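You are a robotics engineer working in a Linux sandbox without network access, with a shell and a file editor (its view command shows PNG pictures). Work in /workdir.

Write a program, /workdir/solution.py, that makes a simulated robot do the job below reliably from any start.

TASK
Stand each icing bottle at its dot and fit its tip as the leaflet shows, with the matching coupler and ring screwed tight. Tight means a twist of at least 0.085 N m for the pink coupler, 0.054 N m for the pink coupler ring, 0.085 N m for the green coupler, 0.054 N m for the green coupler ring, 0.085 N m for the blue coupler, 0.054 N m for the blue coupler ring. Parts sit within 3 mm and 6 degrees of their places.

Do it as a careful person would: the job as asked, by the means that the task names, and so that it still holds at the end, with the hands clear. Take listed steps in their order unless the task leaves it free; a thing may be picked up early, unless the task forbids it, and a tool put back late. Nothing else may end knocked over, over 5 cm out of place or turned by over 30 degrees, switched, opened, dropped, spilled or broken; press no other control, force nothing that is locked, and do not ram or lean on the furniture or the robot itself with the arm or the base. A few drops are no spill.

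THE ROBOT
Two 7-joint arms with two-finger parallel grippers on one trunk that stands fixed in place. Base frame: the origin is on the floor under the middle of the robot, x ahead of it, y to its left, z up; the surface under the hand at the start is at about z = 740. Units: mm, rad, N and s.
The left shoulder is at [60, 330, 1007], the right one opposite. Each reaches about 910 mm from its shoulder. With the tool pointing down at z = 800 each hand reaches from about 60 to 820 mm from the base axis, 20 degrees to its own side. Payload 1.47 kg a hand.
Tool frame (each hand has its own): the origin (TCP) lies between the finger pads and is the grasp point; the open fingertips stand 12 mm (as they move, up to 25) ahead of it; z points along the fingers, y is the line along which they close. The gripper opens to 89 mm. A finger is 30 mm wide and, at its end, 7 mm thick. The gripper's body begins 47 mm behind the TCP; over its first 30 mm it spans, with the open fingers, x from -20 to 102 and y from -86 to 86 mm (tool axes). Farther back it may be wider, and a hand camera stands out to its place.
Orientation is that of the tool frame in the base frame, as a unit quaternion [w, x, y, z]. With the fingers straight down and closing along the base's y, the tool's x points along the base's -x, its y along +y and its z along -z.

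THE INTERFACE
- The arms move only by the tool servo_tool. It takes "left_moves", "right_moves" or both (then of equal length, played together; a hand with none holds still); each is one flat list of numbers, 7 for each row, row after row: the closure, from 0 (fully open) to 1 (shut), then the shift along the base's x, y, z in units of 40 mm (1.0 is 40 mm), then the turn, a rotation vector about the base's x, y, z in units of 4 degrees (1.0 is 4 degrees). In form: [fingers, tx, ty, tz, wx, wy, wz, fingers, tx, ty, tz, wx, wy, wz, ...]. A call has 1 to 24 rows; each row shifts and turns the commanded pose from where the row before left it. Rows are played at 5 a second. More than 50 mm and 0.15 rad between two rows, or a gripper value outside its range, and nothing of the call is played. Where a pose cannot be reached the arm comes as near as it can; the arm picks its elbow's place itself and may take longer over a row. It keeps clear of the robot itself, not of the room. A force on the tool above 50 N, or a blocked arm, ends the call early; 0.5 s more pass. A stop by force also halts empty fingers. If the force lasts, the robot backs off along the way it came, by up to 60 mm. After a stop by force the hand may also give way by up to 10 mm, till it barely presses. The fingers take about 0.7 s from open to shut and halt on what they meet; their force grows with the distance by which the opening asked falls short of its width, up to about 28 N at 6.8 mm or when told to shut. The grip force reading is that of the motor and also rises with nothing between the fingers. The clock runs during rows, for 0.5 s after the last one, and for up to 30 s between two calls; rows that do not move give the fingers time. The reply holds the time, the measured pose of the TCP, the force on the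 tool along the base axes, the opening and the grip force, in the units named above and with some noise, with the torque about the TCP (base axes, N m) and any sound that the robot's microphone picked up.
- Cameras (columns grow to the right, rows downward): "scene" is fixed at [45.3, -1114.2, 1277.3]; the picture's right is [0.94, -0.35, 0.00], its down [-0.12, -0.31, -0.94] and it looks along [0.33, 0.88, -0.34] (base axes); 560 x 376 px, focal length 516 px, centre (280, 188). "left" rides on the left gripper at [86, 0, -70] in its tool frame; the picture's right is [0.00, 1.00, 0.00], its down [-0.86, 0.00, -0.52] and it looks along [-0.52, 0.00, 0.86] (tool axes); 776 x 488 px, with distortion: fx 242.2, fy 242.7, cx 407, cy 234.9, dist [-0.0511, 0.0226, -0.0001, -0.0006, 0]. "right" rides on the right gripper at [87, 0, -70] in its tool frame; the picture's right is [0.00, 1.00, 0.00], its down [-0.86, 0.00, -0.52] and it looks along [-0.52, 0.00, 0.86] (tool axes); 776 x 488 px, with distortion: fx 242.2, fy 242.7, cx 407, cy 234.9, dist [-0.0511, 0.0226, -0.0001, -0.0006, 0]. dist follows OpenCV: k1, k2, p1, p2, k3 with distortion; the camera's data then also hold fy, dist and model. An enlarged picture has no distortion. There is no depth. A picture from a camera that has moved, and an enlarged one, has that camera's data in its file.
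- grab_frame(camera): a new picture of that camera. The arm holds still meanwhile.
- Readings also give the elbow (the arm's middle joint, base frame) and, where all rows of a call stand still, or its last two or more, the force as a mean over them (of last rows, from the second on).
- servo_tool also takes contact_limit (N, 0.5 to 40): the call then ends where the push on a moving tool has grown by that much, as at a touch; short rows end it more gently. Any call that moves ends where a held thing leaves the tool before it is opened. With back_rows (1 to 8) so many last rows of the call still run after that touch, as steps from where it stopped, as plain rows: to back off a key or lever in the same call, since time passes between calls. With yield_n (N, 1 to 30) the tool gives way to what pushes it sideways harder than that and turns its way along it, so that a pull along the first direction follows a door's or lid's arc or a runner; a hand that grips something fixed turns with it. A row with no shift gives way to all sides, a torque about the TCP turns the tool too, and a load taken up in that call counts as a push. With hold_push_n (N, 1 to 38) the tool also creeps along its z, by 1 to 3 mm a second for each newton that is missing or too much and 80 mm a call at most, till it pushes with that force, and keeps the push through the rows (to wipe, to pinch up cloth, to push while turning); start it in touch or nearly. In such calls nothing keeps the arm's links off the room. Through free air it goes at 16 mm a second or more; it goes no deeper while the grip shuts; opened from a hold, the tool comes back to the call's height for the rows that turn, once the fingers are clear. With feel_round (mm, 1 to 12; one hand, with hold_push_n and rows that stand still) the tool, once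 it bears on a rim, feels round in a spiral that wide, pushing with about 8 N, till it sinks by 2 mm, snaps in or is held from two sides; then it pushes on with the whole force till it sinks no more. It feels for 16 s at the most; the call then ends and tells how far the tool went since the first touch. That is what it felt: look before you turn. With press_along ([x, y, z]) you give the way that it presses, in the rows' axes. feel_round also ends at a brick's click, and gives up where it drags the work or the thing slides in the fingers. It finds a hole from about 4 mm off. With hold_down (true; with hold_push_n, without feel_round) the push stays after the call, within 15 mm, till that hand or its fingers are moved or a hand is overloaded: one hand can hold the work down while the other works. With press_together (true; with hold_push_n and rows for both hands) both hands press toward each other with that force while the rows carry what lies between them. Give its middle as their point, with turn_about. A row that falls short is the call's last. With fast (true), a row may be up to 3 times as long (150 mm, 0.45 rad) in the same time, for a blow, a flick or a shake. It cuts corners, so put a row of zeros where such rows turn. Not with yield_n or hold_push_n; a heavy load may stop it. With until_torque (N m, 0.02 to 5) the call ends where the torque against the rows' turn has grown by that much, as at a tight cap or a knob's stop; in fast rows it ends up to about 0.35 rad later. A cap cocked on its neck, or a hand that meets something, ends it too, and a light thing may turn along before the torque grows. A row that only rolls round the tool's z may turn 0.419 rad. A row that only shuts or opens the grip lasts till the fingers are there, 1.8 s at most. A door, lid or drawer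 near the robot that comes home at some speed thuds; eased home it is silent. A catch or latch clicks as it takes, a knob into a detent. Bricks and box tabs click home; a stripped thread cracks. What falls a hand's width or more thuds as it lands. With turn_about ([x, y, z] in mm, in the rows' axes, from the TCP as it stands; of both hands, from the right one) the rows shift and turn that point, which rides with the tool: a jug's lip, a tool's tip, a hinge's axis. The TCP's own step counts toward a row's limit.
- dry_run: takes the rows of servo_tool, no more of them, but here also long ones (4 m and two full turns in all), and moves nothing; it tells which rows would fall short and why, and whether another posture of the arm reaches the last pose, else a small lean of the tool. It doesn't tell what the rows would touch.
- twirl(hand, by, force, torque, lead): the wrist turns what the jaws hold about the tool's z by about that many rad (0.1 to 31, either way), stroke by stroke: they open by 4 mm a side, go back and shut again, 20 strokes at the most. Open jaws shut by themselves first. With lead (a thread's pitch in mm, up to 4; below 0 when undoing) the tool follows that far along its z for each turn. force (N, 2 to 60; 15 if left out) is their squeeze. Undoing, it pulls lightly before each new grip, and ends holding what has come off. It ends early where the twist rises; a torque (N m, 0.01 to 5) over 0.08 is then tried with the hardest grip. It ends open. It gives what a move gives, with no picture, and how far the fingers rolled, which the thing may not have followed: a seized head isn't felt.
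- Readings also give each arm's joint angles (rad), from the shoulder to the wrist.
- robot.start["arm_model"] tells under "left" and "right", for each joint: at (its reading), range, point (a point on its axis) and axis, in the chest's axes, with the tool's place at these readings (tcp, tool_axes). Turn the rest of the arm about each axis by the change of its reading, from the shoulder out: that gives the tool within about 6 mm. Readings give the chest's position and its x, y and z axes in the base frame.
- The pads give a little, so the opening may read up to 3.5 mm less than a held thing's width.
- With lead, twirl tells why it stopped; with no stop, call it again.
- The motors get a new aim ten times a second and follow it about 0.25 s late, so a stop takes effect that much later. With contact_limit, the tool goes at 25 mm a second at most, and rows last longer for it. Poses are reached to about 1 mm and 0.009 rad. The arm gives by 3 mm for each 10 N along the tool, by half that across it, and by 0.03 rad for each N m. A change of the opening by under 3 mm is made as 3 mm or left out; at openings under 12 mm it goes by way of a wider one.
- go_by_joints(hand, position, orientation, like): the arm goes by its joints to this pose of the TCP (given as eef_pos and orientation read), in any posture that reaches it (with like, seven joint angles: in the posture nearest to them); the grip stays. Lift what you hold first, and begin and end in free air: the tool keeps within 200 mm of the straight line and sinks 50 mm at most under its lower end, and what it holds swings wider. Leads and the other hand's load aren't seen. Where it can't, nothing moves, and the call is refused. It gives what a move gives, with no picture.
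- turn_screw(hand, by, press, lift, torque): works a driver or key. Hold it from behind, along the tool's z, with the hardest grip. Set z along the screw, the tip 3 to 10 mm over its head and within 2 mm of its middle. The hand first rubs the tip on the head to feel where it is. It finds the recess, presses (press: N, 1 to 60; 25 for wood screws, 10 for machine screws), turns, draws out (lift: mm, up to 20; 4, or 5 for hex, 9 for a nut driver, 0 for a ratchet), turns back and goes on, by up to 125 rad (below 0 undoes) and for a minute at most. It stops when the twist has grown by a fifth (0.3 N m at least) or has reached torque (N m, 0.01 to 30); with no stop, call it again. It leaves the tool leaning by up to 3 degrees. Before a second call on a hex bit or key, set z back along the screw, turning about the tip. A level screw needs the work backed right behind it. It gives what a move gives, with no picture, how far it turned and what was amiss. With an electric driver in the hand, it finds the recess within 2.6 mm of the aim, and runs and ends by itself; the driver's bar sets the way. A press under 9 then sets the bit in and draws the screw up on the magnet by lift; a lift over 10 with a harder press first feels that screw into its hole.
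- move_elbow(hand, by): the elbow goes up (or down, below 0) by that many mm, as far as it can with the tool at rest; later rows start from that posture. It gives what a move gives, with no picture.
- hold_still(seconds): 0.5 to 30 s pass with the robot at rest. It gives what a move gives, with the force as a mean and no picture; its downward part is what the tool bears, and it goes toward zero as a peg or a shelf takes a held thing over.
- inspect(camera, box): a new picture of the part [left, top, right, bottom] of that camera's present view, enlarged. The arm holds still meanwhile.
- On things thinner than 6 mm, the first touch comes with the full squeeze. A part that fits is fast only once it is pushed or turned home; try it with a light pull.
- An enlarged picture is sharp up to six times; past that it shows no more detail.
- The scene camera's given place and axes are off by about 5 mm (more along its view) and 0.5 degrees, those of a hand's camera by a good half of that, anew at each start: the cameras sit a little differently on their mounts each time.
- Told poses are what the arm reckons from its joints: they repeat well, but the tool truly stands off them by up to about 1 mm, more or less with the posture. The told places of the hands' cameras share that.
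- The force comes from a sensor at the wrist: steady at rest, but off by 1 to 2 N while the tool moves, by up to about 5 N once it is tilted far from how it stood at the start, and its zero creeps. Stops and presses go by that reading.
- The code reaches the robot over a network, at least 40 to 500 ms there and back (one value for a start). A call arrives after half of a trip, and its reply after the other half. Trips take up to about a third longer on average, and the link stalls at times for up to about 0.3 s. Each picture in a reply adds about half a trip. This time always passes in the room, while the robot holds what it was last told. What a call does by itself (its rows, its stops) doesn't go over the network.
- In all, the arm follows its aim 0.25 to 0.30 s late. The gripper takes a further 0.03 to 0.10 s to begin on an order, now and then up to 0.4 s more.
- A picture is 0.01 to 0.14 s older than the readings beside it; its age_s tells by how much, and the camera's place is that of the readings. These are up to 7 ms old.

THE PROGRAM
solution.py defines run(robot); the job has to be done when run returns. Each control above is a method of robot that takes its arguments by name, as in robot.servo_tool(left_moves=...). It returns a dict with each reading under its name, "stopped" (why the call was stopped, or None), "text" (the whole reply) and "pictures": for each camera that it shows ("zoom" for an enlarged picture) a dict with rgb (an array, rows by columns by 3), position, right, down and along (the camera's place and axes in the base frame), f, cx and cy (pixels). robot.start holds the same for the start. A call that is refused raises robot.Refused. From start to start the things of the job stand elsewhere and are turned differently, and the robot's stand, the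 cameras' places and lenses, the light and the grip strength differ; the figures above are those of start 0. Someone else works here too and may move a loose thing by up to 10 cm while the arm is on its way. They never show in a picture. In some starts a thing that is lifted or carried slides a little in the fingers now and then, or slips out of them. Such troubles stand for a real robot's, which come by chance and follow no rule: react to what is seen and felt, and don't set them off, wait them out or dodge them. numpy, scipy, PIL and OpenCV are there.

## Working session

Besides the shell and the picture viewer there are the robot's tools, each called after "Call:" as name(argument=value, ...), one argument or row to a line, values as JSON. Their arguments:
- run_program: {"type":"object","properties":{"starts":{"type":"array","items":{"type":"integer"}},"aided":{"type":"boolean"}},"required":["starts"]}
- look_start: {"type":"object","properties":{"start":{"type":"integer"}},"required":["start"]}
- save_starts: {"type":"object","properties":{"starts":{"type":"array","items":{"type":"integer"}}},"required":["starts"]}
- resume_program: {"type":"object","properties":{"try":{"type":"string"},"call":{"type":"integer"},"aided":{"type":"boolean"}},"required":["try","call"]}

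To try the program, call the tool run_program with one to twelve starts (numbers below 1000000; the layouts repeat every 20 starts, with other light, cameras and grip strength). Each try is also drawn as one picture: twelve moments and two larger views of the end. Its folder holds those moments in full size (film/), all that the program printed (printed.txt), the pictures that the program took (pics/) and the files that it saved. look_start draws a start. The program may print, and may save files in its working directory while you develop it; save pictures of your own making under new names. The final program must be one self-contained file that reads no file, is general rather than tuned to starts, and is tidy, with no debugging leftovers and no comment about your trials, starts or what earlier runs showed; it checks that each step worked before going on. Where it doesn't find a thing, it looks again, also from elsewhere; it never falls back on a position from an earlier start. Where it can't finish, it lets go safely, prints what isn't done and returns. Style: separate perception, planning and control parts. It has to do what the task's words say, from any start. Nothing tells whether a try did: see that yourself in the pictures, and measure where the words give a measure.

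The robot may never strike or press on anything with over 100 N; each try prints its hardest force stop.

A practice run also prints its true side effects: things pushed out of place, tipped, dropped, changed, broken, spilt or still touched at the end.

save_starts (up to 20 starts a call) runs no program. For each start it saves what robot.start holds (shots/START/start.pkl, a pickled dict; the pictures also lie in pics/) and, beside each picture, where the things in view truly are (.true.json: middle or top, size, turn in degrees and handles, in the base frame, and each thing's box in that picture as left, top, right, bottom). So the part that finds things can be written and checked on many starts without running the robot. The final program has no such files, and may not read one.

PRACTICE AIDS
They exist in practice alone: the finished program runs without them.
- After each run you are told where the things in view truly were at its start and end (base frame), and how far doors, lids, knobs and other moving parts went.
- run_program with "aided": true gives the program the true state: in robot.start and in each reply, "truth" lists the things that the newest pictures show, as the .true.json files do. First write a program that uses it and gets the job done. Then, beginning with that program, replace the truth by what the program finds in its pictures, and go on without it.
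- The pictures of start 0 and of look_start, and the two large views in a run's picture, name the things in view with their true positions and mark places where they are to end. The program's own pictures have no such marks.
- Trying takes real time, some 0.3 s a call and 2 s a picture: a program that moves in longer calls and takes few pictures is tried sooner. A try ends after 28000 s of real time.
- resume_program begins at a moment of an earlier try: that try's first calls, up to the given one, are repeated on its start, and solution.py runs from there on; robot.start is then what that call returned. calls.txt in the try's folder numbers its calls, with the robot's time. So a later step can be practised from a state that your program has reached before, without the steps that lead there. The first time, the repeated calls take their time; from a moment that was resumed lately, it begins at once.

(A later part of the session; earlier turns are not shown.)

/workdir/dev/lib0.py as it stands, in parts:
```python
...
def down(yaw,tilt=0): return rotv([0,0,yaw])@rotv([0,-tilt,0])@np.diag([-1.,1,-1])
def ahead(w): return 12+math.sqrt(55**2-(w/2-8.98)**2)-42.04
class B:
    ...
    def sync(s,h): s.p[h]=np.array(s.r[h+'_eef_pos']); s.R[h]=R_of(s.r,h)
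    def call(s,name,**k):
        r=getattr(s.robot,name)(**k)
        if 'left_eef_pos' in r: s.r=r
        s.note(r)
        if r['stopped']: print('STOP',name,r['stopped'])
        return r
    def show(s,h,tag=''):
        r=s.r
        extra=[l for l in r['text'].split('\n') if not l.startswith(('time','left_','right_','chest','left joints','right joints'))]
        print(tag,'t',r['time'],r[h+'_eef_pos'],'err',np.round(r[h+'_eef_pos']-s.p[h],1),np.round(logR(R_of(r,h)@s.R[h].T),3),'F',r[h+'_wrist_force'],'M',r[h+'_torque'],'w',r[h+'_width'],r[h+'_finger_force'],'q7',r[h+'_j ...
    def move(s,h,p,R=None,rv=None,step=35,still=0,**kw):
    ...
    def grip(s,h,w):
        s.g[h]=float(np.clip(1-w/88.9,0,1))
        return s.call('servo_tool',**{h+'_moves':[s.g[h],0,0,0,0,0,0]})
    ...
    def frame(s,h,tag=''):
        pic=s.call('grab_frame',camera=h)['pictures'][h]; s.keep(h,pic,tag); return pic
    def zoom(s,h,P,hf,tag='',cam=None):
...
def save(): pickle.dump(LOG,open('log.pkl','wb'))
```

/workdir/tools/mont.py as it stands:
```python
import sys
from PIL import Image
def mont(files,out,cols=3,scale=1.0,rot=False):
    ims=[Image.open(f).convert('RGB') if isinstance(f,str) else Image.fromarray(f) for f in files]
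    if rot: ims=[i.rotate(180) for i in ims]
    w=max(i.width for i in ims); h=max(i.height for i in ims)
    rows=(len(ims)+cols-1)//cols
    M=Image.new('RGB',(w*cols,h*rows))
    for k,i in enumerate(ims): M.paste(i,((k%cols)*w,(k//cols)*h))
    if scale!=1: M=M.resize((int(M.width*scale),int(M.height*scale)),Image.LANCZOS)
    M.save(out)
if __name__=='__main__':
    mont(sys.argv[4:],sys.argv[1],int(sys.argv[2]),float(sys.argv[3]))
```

View /workdir/view/a.png

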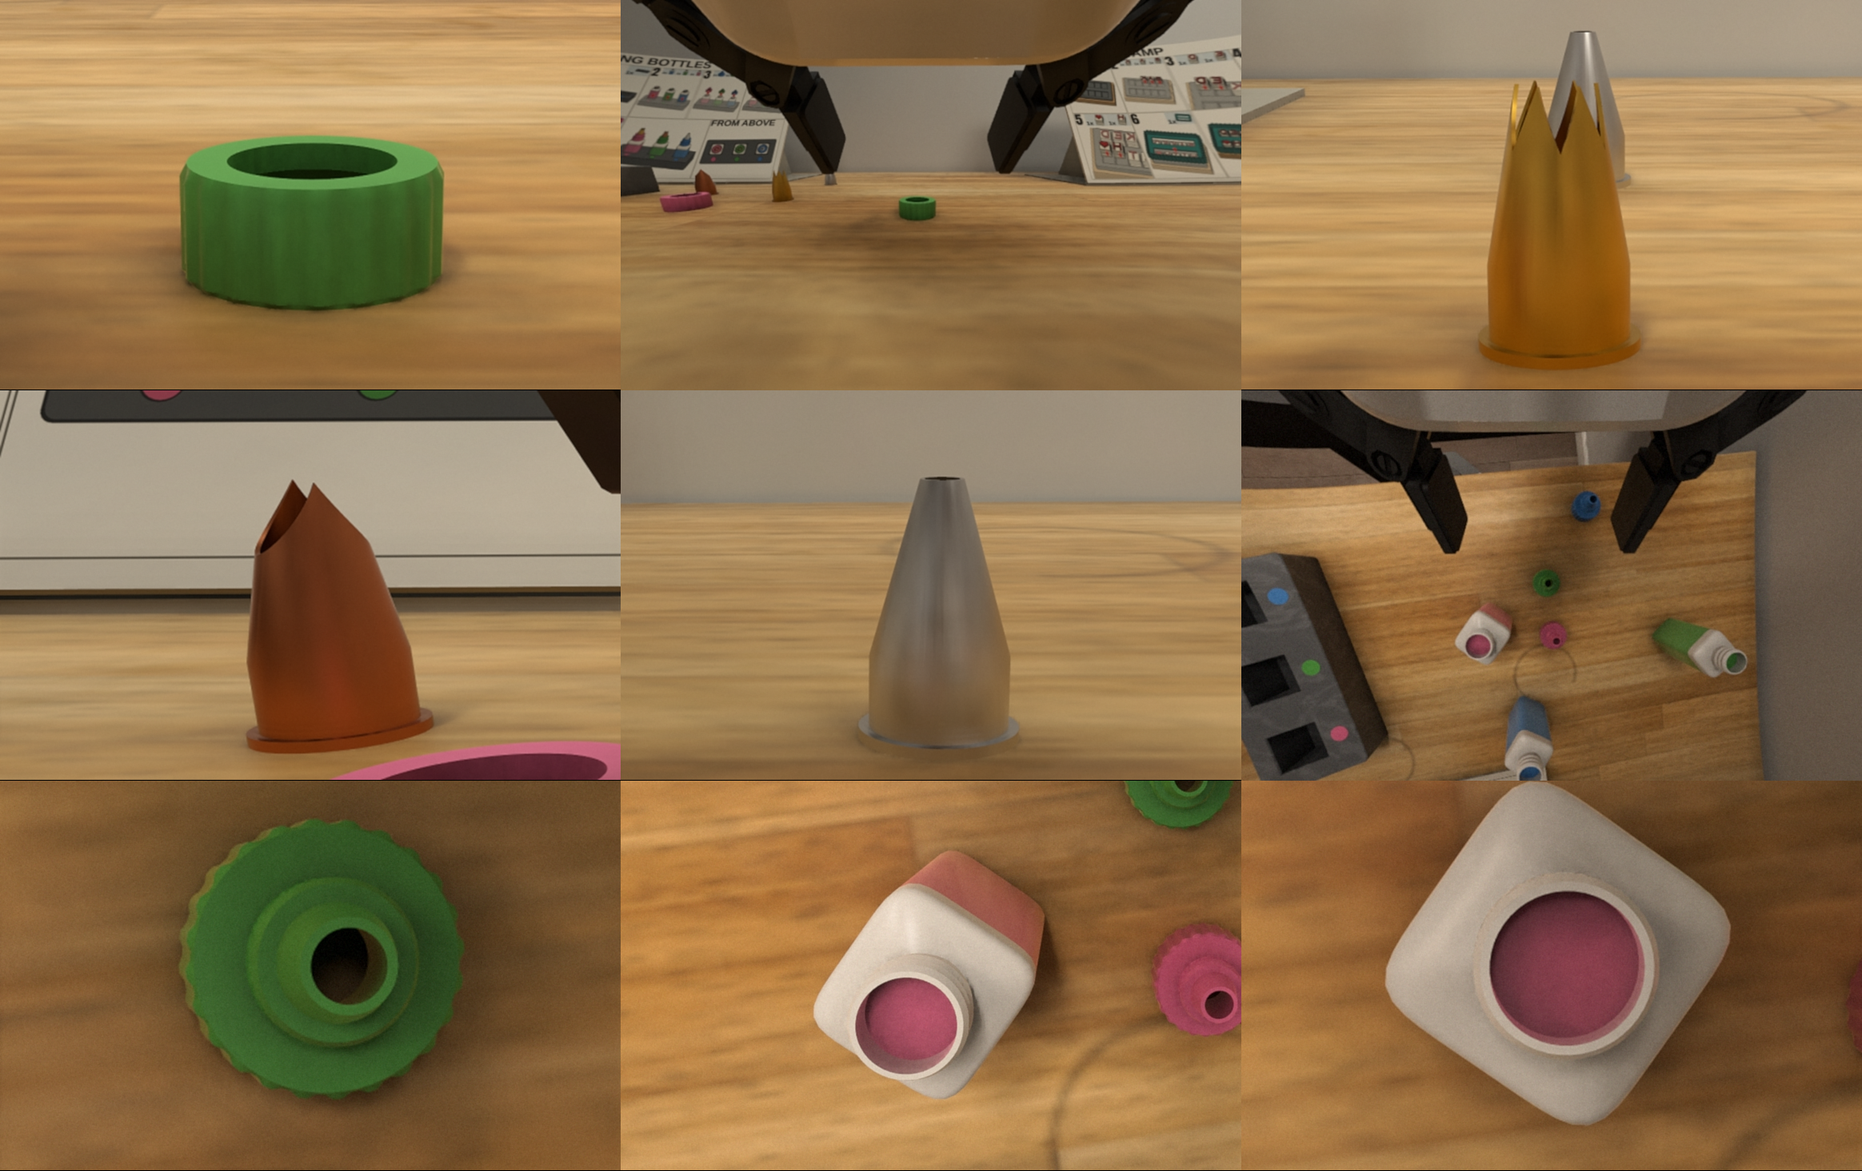

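```bash
cd /workdir; cat > dev/vis0.py <<'E'
import numpy as np, cv2, pickle, itertools
from scipy.spatial.transform import Rotation as Rot
from scipy.optimize import least_squares
TABLE=740.
def rotv(v): return cv2.Rodrigues(np.asarray(v,float))[0]
class View:
    def __init__(s,pic,fix=np.zeros(6)):
        s.rgb=pic['rgb']; s.f=np.array([pic['f'],pic.get('fy',pic['f'])]); s.c=np.array([pic['cx'],pic['cy']])-.5
        s.dist=pic.get('dist')
        U,_,Vt=np.linalg.svd(np.column_stack([pic['right'],pic['down'],pic['along']])); s.R0=U@Vt; s.t0=np.array(pic['position'],float)
        s.set(fix)
    def set(s,fix): s.R=s.R0@rotv(fix[3:]); s.t=s.t0+s.R0@fix[:3]
    def project(s,P):
        q=(np.asarray(P,float)-s.t)@s.R; xy=q[...,:2]/np.maximum(q[...,2:],1)
        if s.dist is not None:
            k1,k2,p1,p2,k3=s.dist; x,y=xy[...,0],xy[...,1]; r2=x*x+y*y; k=1+r2*(k1+r2*(k2+r2*k3))
            xy=np.stack([x*k+2*p1*x*y+p2*(r2+2*x*x),y*k+p1*(r2+2*y*y)+2*p2*x*y],-1)
        return xy*s.f+s.c
    def local(s,uv):
        xy=(np.asarray(uv,float)-s.c)/s.f
        if s.dist is not None:
            xy=cv2.undistortPointsIter(xy.reshape(-1,1,2),np.eye(3),np.array(s.dist),None,None,(3,30,1e-7)).reshape(xy.shape)
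        return np.concatenate([xy,np.ones_like(xy[...,:1])],-1)
    def on_plane(s,uv,z):
        d=s.local(uv)@s.R.T; return s.t+d*((z-s.t[2])/d[...,2:])
def grain(v):
    g=np.log(v.rgb.astype('f4').sum(2)+20)
    return cv2.GaussianBlur(g,(0,0),0.8)
def woodmask(v):
    r,g,b=cv2.GaussianBlur(v.rgb.astype('f4'),(0,0),1.2).transpose(2,0,1)+4
    a=np.log(r/g); c=np.log(g/b)
    m=(a>0.05)&(a<0.65)&(c>0.25)&(c<1.3)&(r>50)
    return cv2.erode(m.astype('u1'),np.ones((5,5),'u1'))
def calibrate(views,verbose=True):
    c=np.mean([v.t0[:2] for v in views],0); H=420
    X,Y=np.meshgrid(np.arange(-H,H)+c[0],np.arange(-H,H)+c[1],indexing='xy'); G=np.dstack([X,Y,np.full_like(X,TABLE)])
    fix=np.zeros(6); 
    for reach in (16,4):
        tops=[]
        for v in views:
            v.set(fix); uv=v.project(G).astype('f4')
            top=cv2.remap(grain(v),uv,None,cv2.INTER_LINEAR); ok=cv2.remap(woodmask(v),uv,None,cv2.INTER_NEAREST)
            depth=(G-v.t)@v.R[:,2]; ok&=(depth>50)&(np.linalg.norm(G-v.t,axis=2)<1.7*(v.t[2]-TABLE))
            top=cv2.GaussianBlur(top,(0,0),1.0)-cv2.GaussianBlur(top,(0,0),5)
            tops.append((top,cv2.erode(ok,np.ones((53,53),'u1'),borderValue=0)))
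        M=[]
        for i,j in itertools.combinations(range(len(views)),2):
            (a,oa),(b,ob)=tops[i],tops[j]; n=22
            for y in range(60,2*H-60,30):
                for x in range(60,2*H-60,30):
                    if not(oa[y,x] and ob[y,x]): continue
                    s=cv2.matchTemplate(b[y-n-reach:y+n+reach+1,x-n-reach:x+n+reach+1],a[y-n:y+n+1,x-n:x+n+1],cv2.TM_CCOEFF_NORMED)
                    _,top,_,(px,py)=cv2.minMaxLoc(s)
                    if top<0.6 or min(px,py)==0 or max(px,py)==2*reach: continue
                    w=s[py-1:py+2,px-1:px+2].astype(float); g=np.array([w[1,2]-w[1,0],w[2,1]-w[0,1]])/2
                    hxy=(w[2,2]+w[0,0]-w[0,2]-w[2,0])/4
                    Hs=-np.array([[w[1,2]+w[1,0]-2*w[1,1],hxy],[hxy,w[2,1]+w[0,1]-2*w[1,1]]])
                    if np.linalg.eigvalsh(Hs)[0]<1e-3: continue
                    d=np.linalg.solve(Hs,g)+[px-reach,py-reach]
                    M.append((i,j,views[i].local(views[i].project(G[y,x])),views[j].local(views[j].project(G[y,x]+[*d,0])),np.linalg.cholesky(Hs/(1.02-top)).T))
        I,J,A,Bq,W=(np.array(k) for k in zip(*M)); n=len(views)
        R0=np.array([v.R0 for v in views]); t0=np.array([v.t0 for v in views])
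        def res(p):
            e=p[6:].reshape(n,6)
            R=Rot.from_rotvec(e[:,3:]*0.0006).as_matrix()@R0@rotv(p[3:6]); t=t0+R0@p[:3]+e[:,:3]*0.15
            def hit(k,d):
                d=np.einsum('nij,nj->ni',R[k],d); return (t[k]+d*((TABLE-t[k,2:])/d[:,2:]))[:,:2]
            r=np.einsum('nij,nj->ni',W,hit(I,A)-hit(J,Bq)).ravel()/0.15
            r=np.sign(r)*np.sqrt(np.log1p(r*r))
            return np.r_[r*0.5,p[:3]/5,p[3:6]/0.01,p[6:]]
        def res0(p): return res(np.r_[p,np.zeros(6*n)])
        p=least_squares(res0,fix,x_scale=[1,1,1,.003,.003,.003]).x
        sol=least_squares(res,np.r_[p,np.zeros(6*n)],x_scale=np.r_[[1,1,1,.003,.003,.003],np.ones(6*n)])
        fix=sol.x[:6]; C=np.linalg.inv(sol.jac.T@sol.jac)
        if verbose: print(len(M),np.round(p[:3],2),np.round(fix[:3],2),np.round(fix[3:]*1000,1),'med',np.round(np.median(abs(sol.fun[:2*len(M)]))*2,2),'sd',np.round(np.sqrt(np.diag(C)[:6])*[1,1,1,1e3,1e3,1e3],2),'nuis',np.round(sol.x[6:].std(),2))
    return fix
if __name__=='__main__':
    import time
    L=pickle.load(open('/workdir/runs/006_start0/log.pkl','rb'))
    for h in ('right','left'):
        V=[View(e['pic']) for e in L if e['h']==h and e['tag']=='cal']
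        t=time.time(); print(h,list(np.round(calibrate(V),5)),time.time()-t)
        calibrate(V[:4]); calibrate(V[2:])
E
python3 dev/vis0.py
```

```text
611 [-0.29  3.81 -0.01] [-0.19  3.9   0.12] [-0.3  4.5  1.9] med 0.4 sd [0.11 0.13 0.3  0.34 0.7  1.07] nuis 0.48
630 [-0.28  3.81 -0.01] [-0.18  3.9   0.15] [-0.3  4.5  1.8] med 0.38 sd [0.1  0.12 0.3  0.33 0.69 1.05] nuis 0.46
right [np.float64(-0.17831), np.float64(3.89796), np.float64(0.15473), np.float64(-0.00026), np.float64(0.00448), np.float64(0.00179)] 2.849929094314575
353 [-0.01  3.91  0.3 ] [-0.14  3.87  0.4 ] [-0.3  4.9  1.1] med 0.4 sd [0.17 0.18 0.53 0.41 1.01 1.55] nuis 0.41
362 [-0.01  3.91  0.3 ] [-0.14  3.87  0.43] [-0.3  4.8  1.3] med 0.4 sd [0.17 0.18 0.51 0.4  1.   1.55] nuis 0.41
194 [-0.56  3.86  0.43] [-0.32  3.84  0.4 ] [0.4 5.  1.2] med 0.49 sd [0.16 0.21 0.46 0.6  1.05 1.68] nuis 0.34
198 [-0.48  3.89  0.47] [-0.33  3.84  0.33] [0.3 5.  1.4] med 0.41 sd [0.15 0.21 0.45 0.56 1.05 1.68] nuis 0.32
721 [ 1.86 -2.68  2.04] [ 2.16 -2.55  2.21] [-2.4 -1.4  6.5] med 0.5 sd [0.14 0.16 0.34 0.5  0.83 1.24] nuis 0.68
703 [ 1.78 -2.83  2.14] [ 2.17 -2.58  2.23] [-2.6 -1.4  6.6] med 0.5 sd [0.14 0.16 0.34 0.5  0.82 1.22] nuis 0.69
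left [np.float64(2.16532), np.float64(-2.58131), np.float64(2.22739), np.float64(-0.00256), np.float64(-0.00143), np.float64(0.00658)] 2.369454860687256
343 [ 2.43 -1.92  1.13] [ 2.14 -2.24  1.54] [-2.3 -1.1  6.9] med 0.53 sd [0.28 0.31 0.52 0.78 1.17 1.76] nuis 0.41
344 [ 2.43 -1.9   1.19] [ 2.16 -2.3   1.61] [-2.5 -1.1  6.8] med 0.5 sd [0.27 0.3  0.52 0.77 1.15 1.73] nuis 0.4
185 [ 1.53 -2.93  1.31] [ 2.   -2.48  1.84] [-2.4 -1.3  7.4] med 0.53 sd [0.2  0.31 0.48 1.08 1.2  1.75] nuis 0.55
177 [ 1.56 -3.04  1.54] [ 2.01 -2.67  1.98] [-3.  -1.3  7.4] med 0.54 sd [0.2  0.33 0.48 1.18 1.21 1.76] nuis 0.53
```

```bash
cd /workdir; cat > dev/rect.py <<'E'
import sys; sys.path[:0]=['/workdir/dev','/workdir/tools']
from vis0 import *
from mont import mont
def plane(v,o,ex,ey,xr,yr,s,grid=5):
    X,Y=np.meshgrid(np.arange(xr[0]*s,xr[1]*s)/s,np.arange(yr[1]*s,yr[0]*s,-1)/s)
    G=np.array(o,float)+X[...,None]*np.array(ex)+Y[...,None]*np.array(ey)
    im=cv2.remap(v.rgb,v.project(G).astype('f4'),None,cv2.INTER_CUBIC)
    im=np.clip(im*1.25,0,255).astype('u1'); ov=im.copy()
    for x in range(-300,300,grid):
        cv2.line(ov,(int((x-xr[0])*s),0),(int((x-xr[0])*s),9999),(0,255,255),1); cv2.line(ov,(0,int((yr[1]-x)*s)),(9999,int((yr[1]-x)*s)),(0,255,255),1)
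    im=cv2.addWeighted(im,.7,ov,.3,0)
    for x in range(-300,300,grid):
        cv2.putText(im,str(x),(int((x-xr[0])*s)+1,10),0,.35,(255,255,255)); cv2.putText(im,str(x),(0,int((yr[1]-x)*s)-1),0,.35,(255,255,255))
    return im
def side(v,c,xr,yr,s,grid=5):
    d=np.array([*(np.array(c[:2])-v.t[:2]),0]); d/=np.linalg.norm(d)
    return plane(v,[c[0],c[1],c[2]],[d[1],-d[0],0],[0,0,1],xr,yr,s,grid)
E
cat > /tmp/t2.py <<'E'
import sys; sys.path[:0]=['/workdir/dev']
from rect import *
L=pickle.load(open('/workdir/runs/006_start0/log.pkl','rb'))
fr=np.array([-.18,3.9,.15,-.0003,.0045,.0018])
V=lambda i:View(L[i]['pic'],fr)
mont([side(V(16),[481,-365,740],(-18,18),(-6,38),13,2),side(V(18),[539,-212,740],(-18,18),(-6,38),13,2),side(V(19),[574,-85,740],(-18,18),(-6,38),13,2),side(V(20),[665,-212,740],(-18,18),(-6,38),13,2)],'view/a.png',4)
a=np.radians(-171); ex=[np.cos(a),np.sin(a),0]; ey=[-np.sin(a),np.cos(a),0]
ims=[plane(V(i),[465,36,776],ex,ey,(-135,135),(-55,55),7,10) for i in (8,9,10)]
im=ims[0].copy(); im[:,:660]=ims[2][:,:660]; im[:,1230:]=ims[1][:,1230:]
mont([im],'view/b.png',1)
E
python3 /tmp/t2.py
```

```text
(no output)
```

View /workdir/view/a.png

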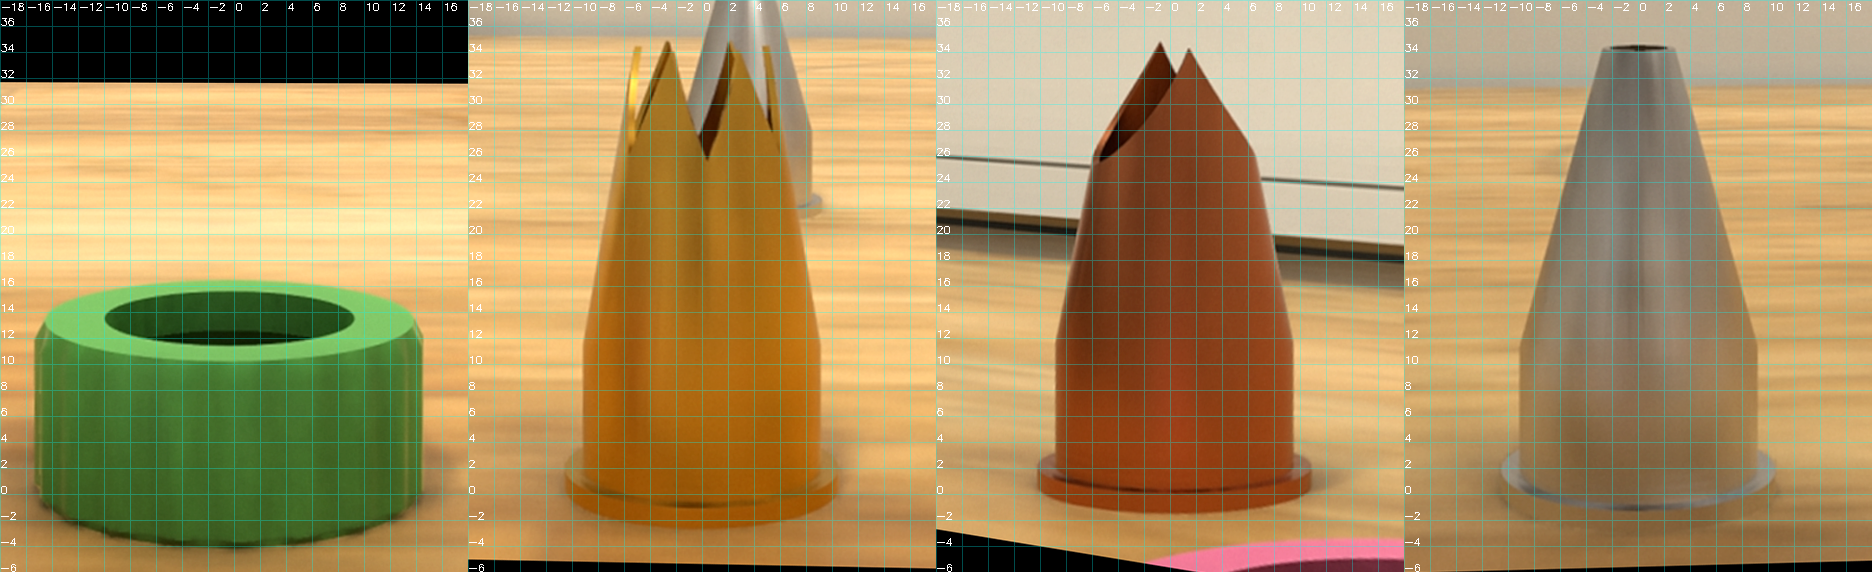

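View /workdir/view/b.png

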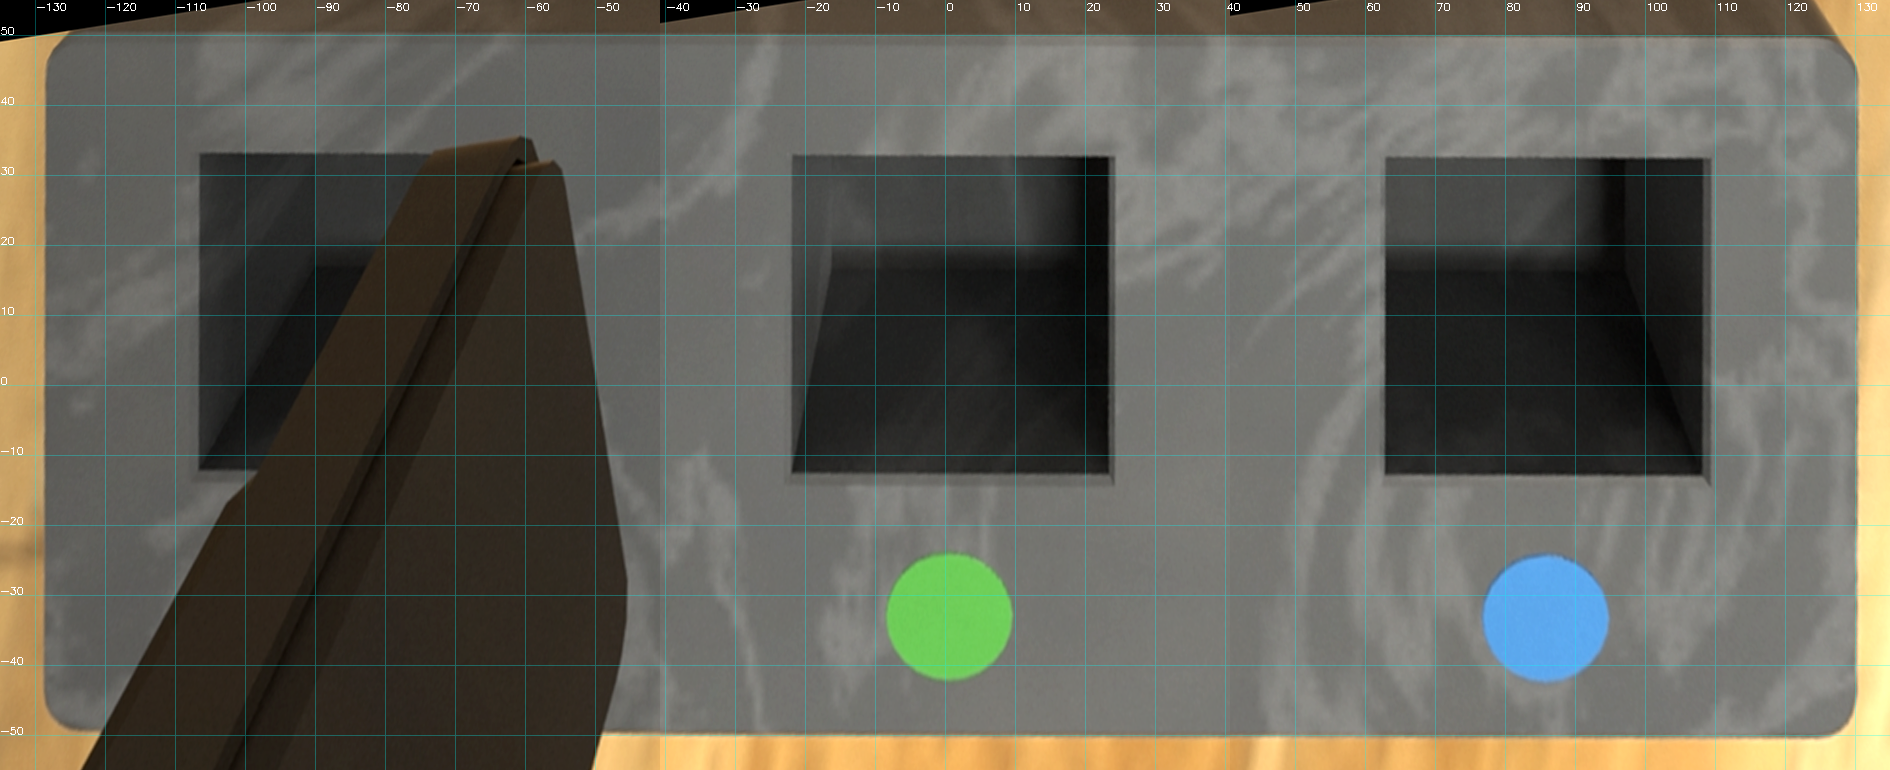

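```bash
cd /workdir; cat dev/lib0.py - > solution.py <<'E'
def fine(b,h,p,R=None,n=3):
    if R is None: R=b.R[h]
    b.move(h,p,R,still=2)
    for i in range(n):
        e=np.array(p)-b.r[h+'_eef_pos']; b.show(h,'fine e=%s'%np.round(e,1))
        if np.abs(e).max()<0.15: break
        b.move(h,b.p[h]+e,still=2)
def tr(b,n):
    b.call('grab_frame',camera='scene'); t=b.T[n]; print('TRUTH',n,t['centre'],t['yaw'],t['tilt'],t['foot_top_z'])
def run(robot):
    b=B(robot)
    b.move('right',[400,-350,1000],down(0))
    h='left'
    b.move(h,[400,330,950],down(0.3))
    b.move(h,[400,330,900],down(1.4,0.0)); b.move(h,[400,330,900],down(2.2,0.0)); b.show(h)
    b.move(h,[540,420,900],down(2.2,0.0)); b.show(h)
    b.move(h,[540,420,900],down(2.2,0.0)); b.show(h)
    b.move(h,[520,400,900],down(1.8,0.75)); b.show(h)
    b.move(h,[520,440,840],still=4); b.show(h); b.frame(h,'side'); b.zoom(h,b.c('green icing bottle')+[0,0,28],28,'side'); b.zoom(h,b.c('green icing bottle'),55,'side')
    b.move(h,[520,420,900]); b.move(h,[520,420,900],down(1.8,0)); b.move(h,[330,330,900],down(1.8,0)); b.move(h,[330,330,900],down(1.8,0.75)); b.show(h)
    b.move(h,[325,350,800],still=4); b.show(h); b.zoom(h,b.c('blue coupler'),25,'side')
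    b.move(h,[330,330,900]); b.move(h,[330,330,900],down(1.8,0))
    c=b.c('green icing bottle'); y=np.radians(37)
    b.move(h,[c[0],c[1],900],down(y)); b.grip(h,62)
    fine(b,h,[c[0],c[1],740+45+ahead(44)]); b.frame(h,'pre'); b.grip(h,0); b.show(h,'gripped'); b.frame(h,'held')
    b.move(h,b.p[h]+[0,0,110]); b.show(h); b.zoom(h,b.p[h],55,'held')
    a=np.radians(-171); P=b.c('icing bottle stand')[:2]+10*np.array([-np.sin(a),np.cos(a)])
    b.move(h,[*P,b.p[h][2]],down(np.radians(9)))
    fine(b,h,[*P,776+5+45+ahead(44)]); b.frame(h,'hover'); b.zoom(h,b.p[h]-[0,0,30],60,'hover')
    b.move(h,b.p[h]-[0,0,45],step=4,contact_limit=8); b.show(h,'inserted'); tr(b,'green icing bottle')
    b.grip(h,62); b.move(h,b.p[h]+[0,0,80],still=2); tr(b,'green icing bottle'); b.zoom(h,[*P,820],40,'placed')
    c=b.c('green coupler')
    b.move(h,[c[0],c[1],900],down(np.radians(140)));
    fine(b,h,[c[0],c[1],740+3+ahead(36)]); b.zoom(h,c,30,'pre'); b.grip(h,0); b.show(h,'gripped'); 
    b.move(h,b.p[h]+[0,0,130]); b.zoom(h,b.p[h]-[0,0,10],30,'held')
    b.move(h,[*P,b.p[h][2]])
    top=b.T['green icing bottle']['foot_top_z'][1]
    fine(b,h,[*P,top+6+3+ahead(36)]); b.zoom(h,b.p[h]-[0,0,25],35,'hover')
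    b.move(h,b.p[h]-[0,0,20],step=2,contact_limit=4); b.show(h,'on neck'); tr(b,'green coupler')
    b.call('hold_still',seconds=1); b.show(h)
    for i in range(3):
        r=b.call('twirl',hand=h,by=3.14,force=15,torque=0.12,lead=3); b.sync(h); b.show(h,'twirl');  tr(b,'green coupler'); b.zoom(h,b.p[h]-[0,0,25],35,'twirl')
    save()
E
```

```text
(no output)
```

Call:
run_program(
  starts=[0],
  aided=true,
)

```text
start 0: the program ran to its end; ended at 150 s after 70 calls; force stops 0; side effects: none; picture: runs/007_start0/film.png
truly, at the start (base frame, mm): icing bottle stand middle [465.0, 36.0, 758.0], turned -171.0 degrees; pink icing bottle middle [444.0, 271.0, 787.0], turned 48.0 degrees; gold star tip middle [539.0, -212.0, 757.0], turned 66.0 degrees; green icing bottle middle [502.0, 526.0, 787.0], turned 127.0 degrees; copper leaf tip middle [574.0, -85.0, 757.0], turned 49.0 degrees; blue icing bottle middle [583.0, 301.0, 787.0], turned 54.0 degrees; steel round tip middle [665.0, -212.0, 757.0], turned -40.0 degrees; pink coupler middle [471.0, 351.0, 757.0], turned -120.0 degrees; pink coupler ring middle [504.0, -145.0, 746.0], turned -36.0 degrees; green coupler middle [400.0, 350.0, 757.0], turned 53.0 degrees; green coupler ring middle [481.0, -365.0, 746.0], turned -165.0 degrees; blue coupler middle [306.0, 414.0, 757.0], turned 109.0 degrees; blue coupler ring middle [394.0, -121.0, 746.0], turned -103.0 degrees; icing bottle leaflet middle [768.0, 108.0, 873.0], turned -89.0 degrees
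truly, at the end (base frame, mm): icing bottle stand middle [465.0, 36.0, 758.0], turned -171.0 degrees; pink icing bottle middle [444.0, 271.0, 787.0], turned 48.0 degrees; gold star tip middle [539.0, -212.0, 757.0], turned 66.0 degrees; green icing bottle middle [466.0, 26.0, 793.0], turned 97.0 degrees; copper leaf tip middle [574.0, -85.0, 757.0], turned 49.0 degrees; blue icing bottle middle [583.0, 301.0, 787.0], turned 54.0 degrees; steel round tip middle [665.0, -212.0, 757.0], turned -40.0 degrees; pink coupler ring middle [504.0, -145.0, 746.0], turned -36.0 degrees; green coupler middle [466.0, 26.0, 848.0], turned -125.0 degrees; green coupler ring middle [481.0, -365.0, 746.0], turned -165.0 degrees; blue coupler middle [306.0, 414.0, 757.0], turned 109.0 degrees; blue coupler ring middle [394.0, -121.0, 746.0], turned -103.0 degrees; icing bottle leaflet middle [768.0, 108.0, 873.0], turned -89.0 degrees; letter o type middle [452.0, -625.0, 749.0], turned -70.0 degrees; letter a type middle [382.0, -635.0, 749.0], turned -5.0 degrees
 0.7] [ 0.006 -0.002 -0.004] F [0.3, 0.4, -0.3] M [-0.06, 0.05, 0.0] w 62.5 0.0 q7 -0.581 
fine e=[-0.5 -0.1  0.1] t 74.0 [400.5, 350.1, 767.1] err [-0.4  0.4  0.6] [ 0.006 -0.002 -0.004] F [0.4, 0.1, 0.1] M [-0.01, 0.06, 0.0] w 62.5 0.0 q7 -0.569 
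gripped t 77.3 [400.5, 350.2, 767.1] err [0.1 0.6 0.4] [ 0.006 -0.002 -0.004] F [0.4, 0.3, 0.1] M [-0.04, 0.06, 0.0] w 36.0 27.9 q7 -0.569 
fine e=[ 0.4 -1.8 -0.4] t 84.0 [466.2, 27.9, 873.6] err [-0.4  1.8  0.4] [ 0.004  0.001 -0.004] F [0.4, 0.6, -0.1] M [-0.09, 0.06, 0.0] w 36.0 27.7 q7 -0.541 
fine e=[ 0.4  0.7 -0.5] t 85.5 [466.2, 25.4, 873.7] err [-0.7  1.1  0.9] [ 0.004  0.001 -0.004] F [0.5, 0.2, -0.1] M [-0.02, 0.06, 0.01] w 36.0 28.2 q7 -0.538 
fine e=[ 0.1 -0.2  0.4] t 86.9 [466.5, 26.3, 872.8] err [-0.8  1.2  0.5] [ 0.004  0.001 -0.004] F [0.3, 0.4, 0.1] M [-0.05, 0.05, 0.01] w 36.0 28.1 q7 -0.539 
STOP servo_tool stopped in row 7 (left hand): the force on the tool changed by as much as was asked; the commanded pose now lies on the row's line, as far along as the tool got
stopped t 91.0 [466.5, 25.5, 863.5] err [-0.9  0.6 10.7] [ 0.004 -0.001 -0.004] F [0.2, 0.3, 0.2] M [-0.06, 0.06, 0.0] w 36.0 27.3 q7 -0.546 ["stopped in row 7 (left hand): the force on the tool changed by as much as was asked; the commanded pose now lies on the row's line, as far along as the tool got"]
on neck t 91.0 [466.5, 25.5, 863.5] err [0. 0. 0.] [0. 0. 0.] F [0.2, 0.3, 0.2] M [-0.06, 0.06, 0.0] w 36.0 27.3 q7 -0.546 ["stopped in row 7 (left hand): the force on the tool changed by as much as was asked; the commanded pose now lies on the row's line, as far along as the tool got"]
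TRUTH green coupler [466.0, 26.0, 854.0] 53.0 0 [836.0, 871.0]
 t 93.2 [466.5, 25.5, 863.5] err [0. 0. 0.] [0. 0. 0.] F [0.2, 0.3, -0.1] M [-0.06, 0.06, -0.01] w 36.0 27.9 q7 -0.546 
twirl t 111.1 [466.4, 25.5, 862.6] err [0. 0. 0.] [0. 0. 0.] F [0.3, 0.0, 0.0] M [0.01, 0.03, 0.01] w 54.0 0.0 q7 -0.307 ['fingers rolled: 3.142', 'strokes: 3']
TRUTH green coupler [466.0, 26.0, 852.0] -126.0 0 [834.0, 869.0]
twirl t 130.1 [465.4, 24.9, 861.0] err [0. 0. 0.] [0. 0. 0.] F [0.3, 0.3, -0.1] M [-0.05, 0.05, 0.0] w 54.0 0.1 q7 -0.166 ['fingers rolled: 3.142', 'strokes: 3']
TRUTH green coupler [466.0, 26.0, 850.0] 54.0 0 [832.0, 867.0]
twirl t 149.1 [465.7, 24.9, 859.9] err [0. 0. 0.] [0. 0. 0.] F [0.0, 0.3, -0.2] M [-0.05, -0.01, 0.0] w 54.0 0.0 q7 -0.113 ['fingers rolled: 3.142', 'strokes: 3']
TRUTH green coupler [466.0, 26.0, 848.0] -125.0 0 [830.0, 865.0]
```

```bash
cd /workdir; head -n 22 runs/007_start0/printed.txt | cut -c1-230; cat runs/007_start0/calls.txt | tail -14 | tr '\n' ';'; cat > /tmp/t2.py <<'E'
import sys; sys.path[:0]=['/workdir/dev']
from rect import *
L=pickle.load(open('/workdir/runs/007_start0/log.pkl','rb'))
for i,e in enumerate(L): print(i,e['h'],e['tag'],e['pos'],round(e['pic']['f']))
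fl=np.array([2.17,-2.58,2.23,-.0026,-.0014,.0066])
V=lambda i:View(L[i]['pic'],fl)
mont([side(V(1),[502,526,740],(-30,30),(55,105),10,2),side(V(2),[502,526,740],(-40,40),(-10,100),4.6,10),side(V(3),[306,414,740],(-22,22),(-6,38),11.5,2)],'view/a.png',3)
mont([e['pic']['rgb'] for e in L[4:]],'view/b.png',4,0.6,rot=True)
E
python3 /tmp/t2.py
```

```text
 t 8.9 [400.4, 329.6, 900.4] err [ 0.4 -0.4  0.4] [-0.002  0.001 -0.003] F [-0.1, -0.1, -0.6] M [0.02, -0.02, 0.0] w 88.8 0.0 q7 -0.6 
 t 10.9 [540.5, 419.8, 900.4] err [ 0.5 -0.2  0.4] [-0.004  0.002 -0.001] F [0.1, -0.3, -0.4] M [0.03, 0.02, 0.01] w 88.8 0.2 q7 -1.372 
 t 11.9 [540.0, 419.6, 900.3] err [ 0.  -0.4  0.3] [-0.004  0.002 -0.001] F [0.1, -0.2, -0.3] M [0.03, 0.02, 0.0] w 88.8 0.1 q7 -1.37 
 t 14.2 [519.8, 399.3, 900.8] err [-0.2 -0.7  0.8] [0.    0.002 0.002] F [1.0, 1.3, 0.0] M [-0.15, 0.1, 0.15] w 88.8 0.2 q7 -1.211 
 t 16.4 [519.5, 439.2, 840.2] err [-0.5 -0.8  0.2] [ 0.001 -0.     0.001] F [1.3, 0.8, 0.2] M [-0.1, 0.12, 0.14] w 88.8 0.0 q7 -1.229 
 t 25.2 [330.0, 328.1, 901.0] err [ 0.  -1.9  1. ] [-0.004  0.001 -0.   ] F [0.9, 0.9, 0.0] M [-0.09, 0.09, 0.1] w 88.8 0.0 q7 -0.552 
 t 27.5 [324.9, 349.4, 800.7] err [-0.1 -0.6  0.7] [-0.003  0.002  0.   ] F [1.3, 1.1, -0.1] M [-0.11, 0.13, 0.15] w 88.8 0.0 q7 -0.443 
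fine e=[ 0.5  0.7 -0.6] t 37.2 [501.5, 525.3, 809.0] err [-0.5 -0.7  0.6] [0.004 0.001 0.002] F [0.4, 0.1, -0.2] M [0.0, 0.07, 0.0] w 62.0 0.0 q7 -2.307 
fine e=[-0.8  0.2  0.5] t 38.6 [502.8, 525.8, 807.9] err [ 0.3 -0.9  0.1] [0.004 0.001 0.002] F [0.1, 0.1, 0.2] M [-0.01, 0.01, 0.01] w 62.0 0.0 q7 -2.307 
fine e=[ 0.3 -0.1 -0.7] t 40.1 [501.7, 526.1, 809.1] err [ 0.  -0.8  0.8] [0.004 0.001 0.002] F [0.1, -0.1, 0.4] M [0.02, 0.02, 0.0] w 62.0 0.1 q7 -2.309 
gripped t 43.9 [501.9, 526.3, 808.2] err [-0.1 -0.5  0.6] [0.002 0.001 0.002] F [0.6, -0.2, 0.4] M [0.02, 0.09, 0.0] w 44.0 27.9 q7 -2.309 
 t 46.0 [501.6, 525.6, 918.0] err [-0.4 -1.2  0.4] [0.002 0.001 0.002] F [0.5, -0.1, -2.1] M [0.02, 0.06, 0.0] w 44.0 27.3 q7 -2.412 
fine e=[ 1.3  1.2 -0.4] t 52.1 [465.3, 24.9, 849.8] err [-1.3 -1.2  0.4] [-0.002 -0.    -0.001] F [-0.3, 0.3, -1.9] M [-0.05, -0.04, 0.0] w 44.0 27.8 q7 -1.895 
fine e=[-0.5 -0.2 -0. ] t 53.5 [467.1, 26.3, 849.4] err [-0.7 -1.   0.4] [-0.002 -0.    -0.001] F [0.0, 0.4, -2.0] M [-0.06, 0.0, 0.0] w 44.0 28.4 q7 -1.899 
fine e=[-0.6 -0.2 -0. ] t 54.9 [467.2, 26.3, 849.4] err [-0.1 -0.9  0.4] [-0.002 -0.     0.001] F [0.1, 0.3, -1.8] M [-0.05, 0.01, 0.0] w 44.0 27.7 q7 -1.899 
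STOP servo_tool stopped in row 12 (left hand): the force on the tool changed by as much as was asked; the commanded pose now lies on the row's line, as far along as the tool got
stopped t 60.3 [465.8, 25.2, 813.8] err [-0.9 -1.8  9.8] [ 0.004  0.002 -0.001] F [-0.2, 0.3, 0.5] M [-0.01, -0.02, 0.02] w 44.0 27.7 q7 -1.843 ["stopped in row 12 (left hand): the force on the tool changed by as much as was asked
inserted t 60.3 [465.8, 25.2, 813.8] err [0. 0. 0.] [0. 0. 0.] F [-0.2, 0.3, 0.5] M [-0.01, -0.02, 0.02] w 44.0 27.7 q7 -1.843 ["stopped in row 12 (left hand): the force on the tool changed by as much as was asked; the commanded p
TRUTH green icing bottle [466.0, 25.0, 793.0] 99.0 0 [746.0, 840.0]
TRUTH green icing bottle [466.0, 25.0, 793.0] 99.0 0 [746.0, 840.0]
fine e=[ 0.1 -0.7 -0.8] t 71.1 [399.9, 350.7, 768.0] err [-0.1  0.7  0.8] [ 0.006 -0.002 -0.004] F [0.4, 0.2, -0.1] M [-0.03, 0.07, 0.02] w 62.5 0.2 q7 -0.597 
fine e=[0.8 0.4 0.1] t 72.5 [399.2, 349.6, 767.1] err [-0.9  0.3  0.7] [ 0.006 -0.002 -0.004] F [0.3, 0.4, -0.3] M [-0.06, 0.05, 0.0] w 62.5 0.0 q7 -0.581 
57 88.4 s servo_tool;58 88.7 s inspect;59 91.0 s servo_tool;60 91.2 s grab_frame;61 93.2 s hold_still;62 111.1 s twirl;63 111.3 s grab_frame;64 111.8 s inspect;65 130.1 s twirl;66 130.4 s grab_frame;67 130.7 s inspect;68 149.1 s twirl;69 149.4 s grab_frame;70 149.8 s inspect;0 left side [519.5, 439.2, 840.2] 242
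1 left side [519.5, 439.2, 840.2] 1699
2 left side [519.5, 439.2, 840.2] 896
3 left side [324.9, 349.4, 800.7] 1758
4 left pre [501.8, 526.4, 808.1] 242
5 left held [501.9, 526.3, 808.2] 242
6 left held [501.6, 525.6, 918.0] 455
7 left hover [465.7, 25.5, 849.7] 242
8 left hover [465.7, 25.5, 849.7] 524
9 left placed [465.8, 26.0, 894.1] 1023
10 left pre [400.5, 350.2, 767.1] 908
11 left held [399.7, 349.7, 897.6] 909
12 left hover [466.5, 26.2, 872.8] 858
13 left twirl [466.4, 25.5, 862.6] 865
14 left twirl [465.4, 24.9, 861.0] 871
15 left twirl [465.7, 24.9, 859.9] 871
```

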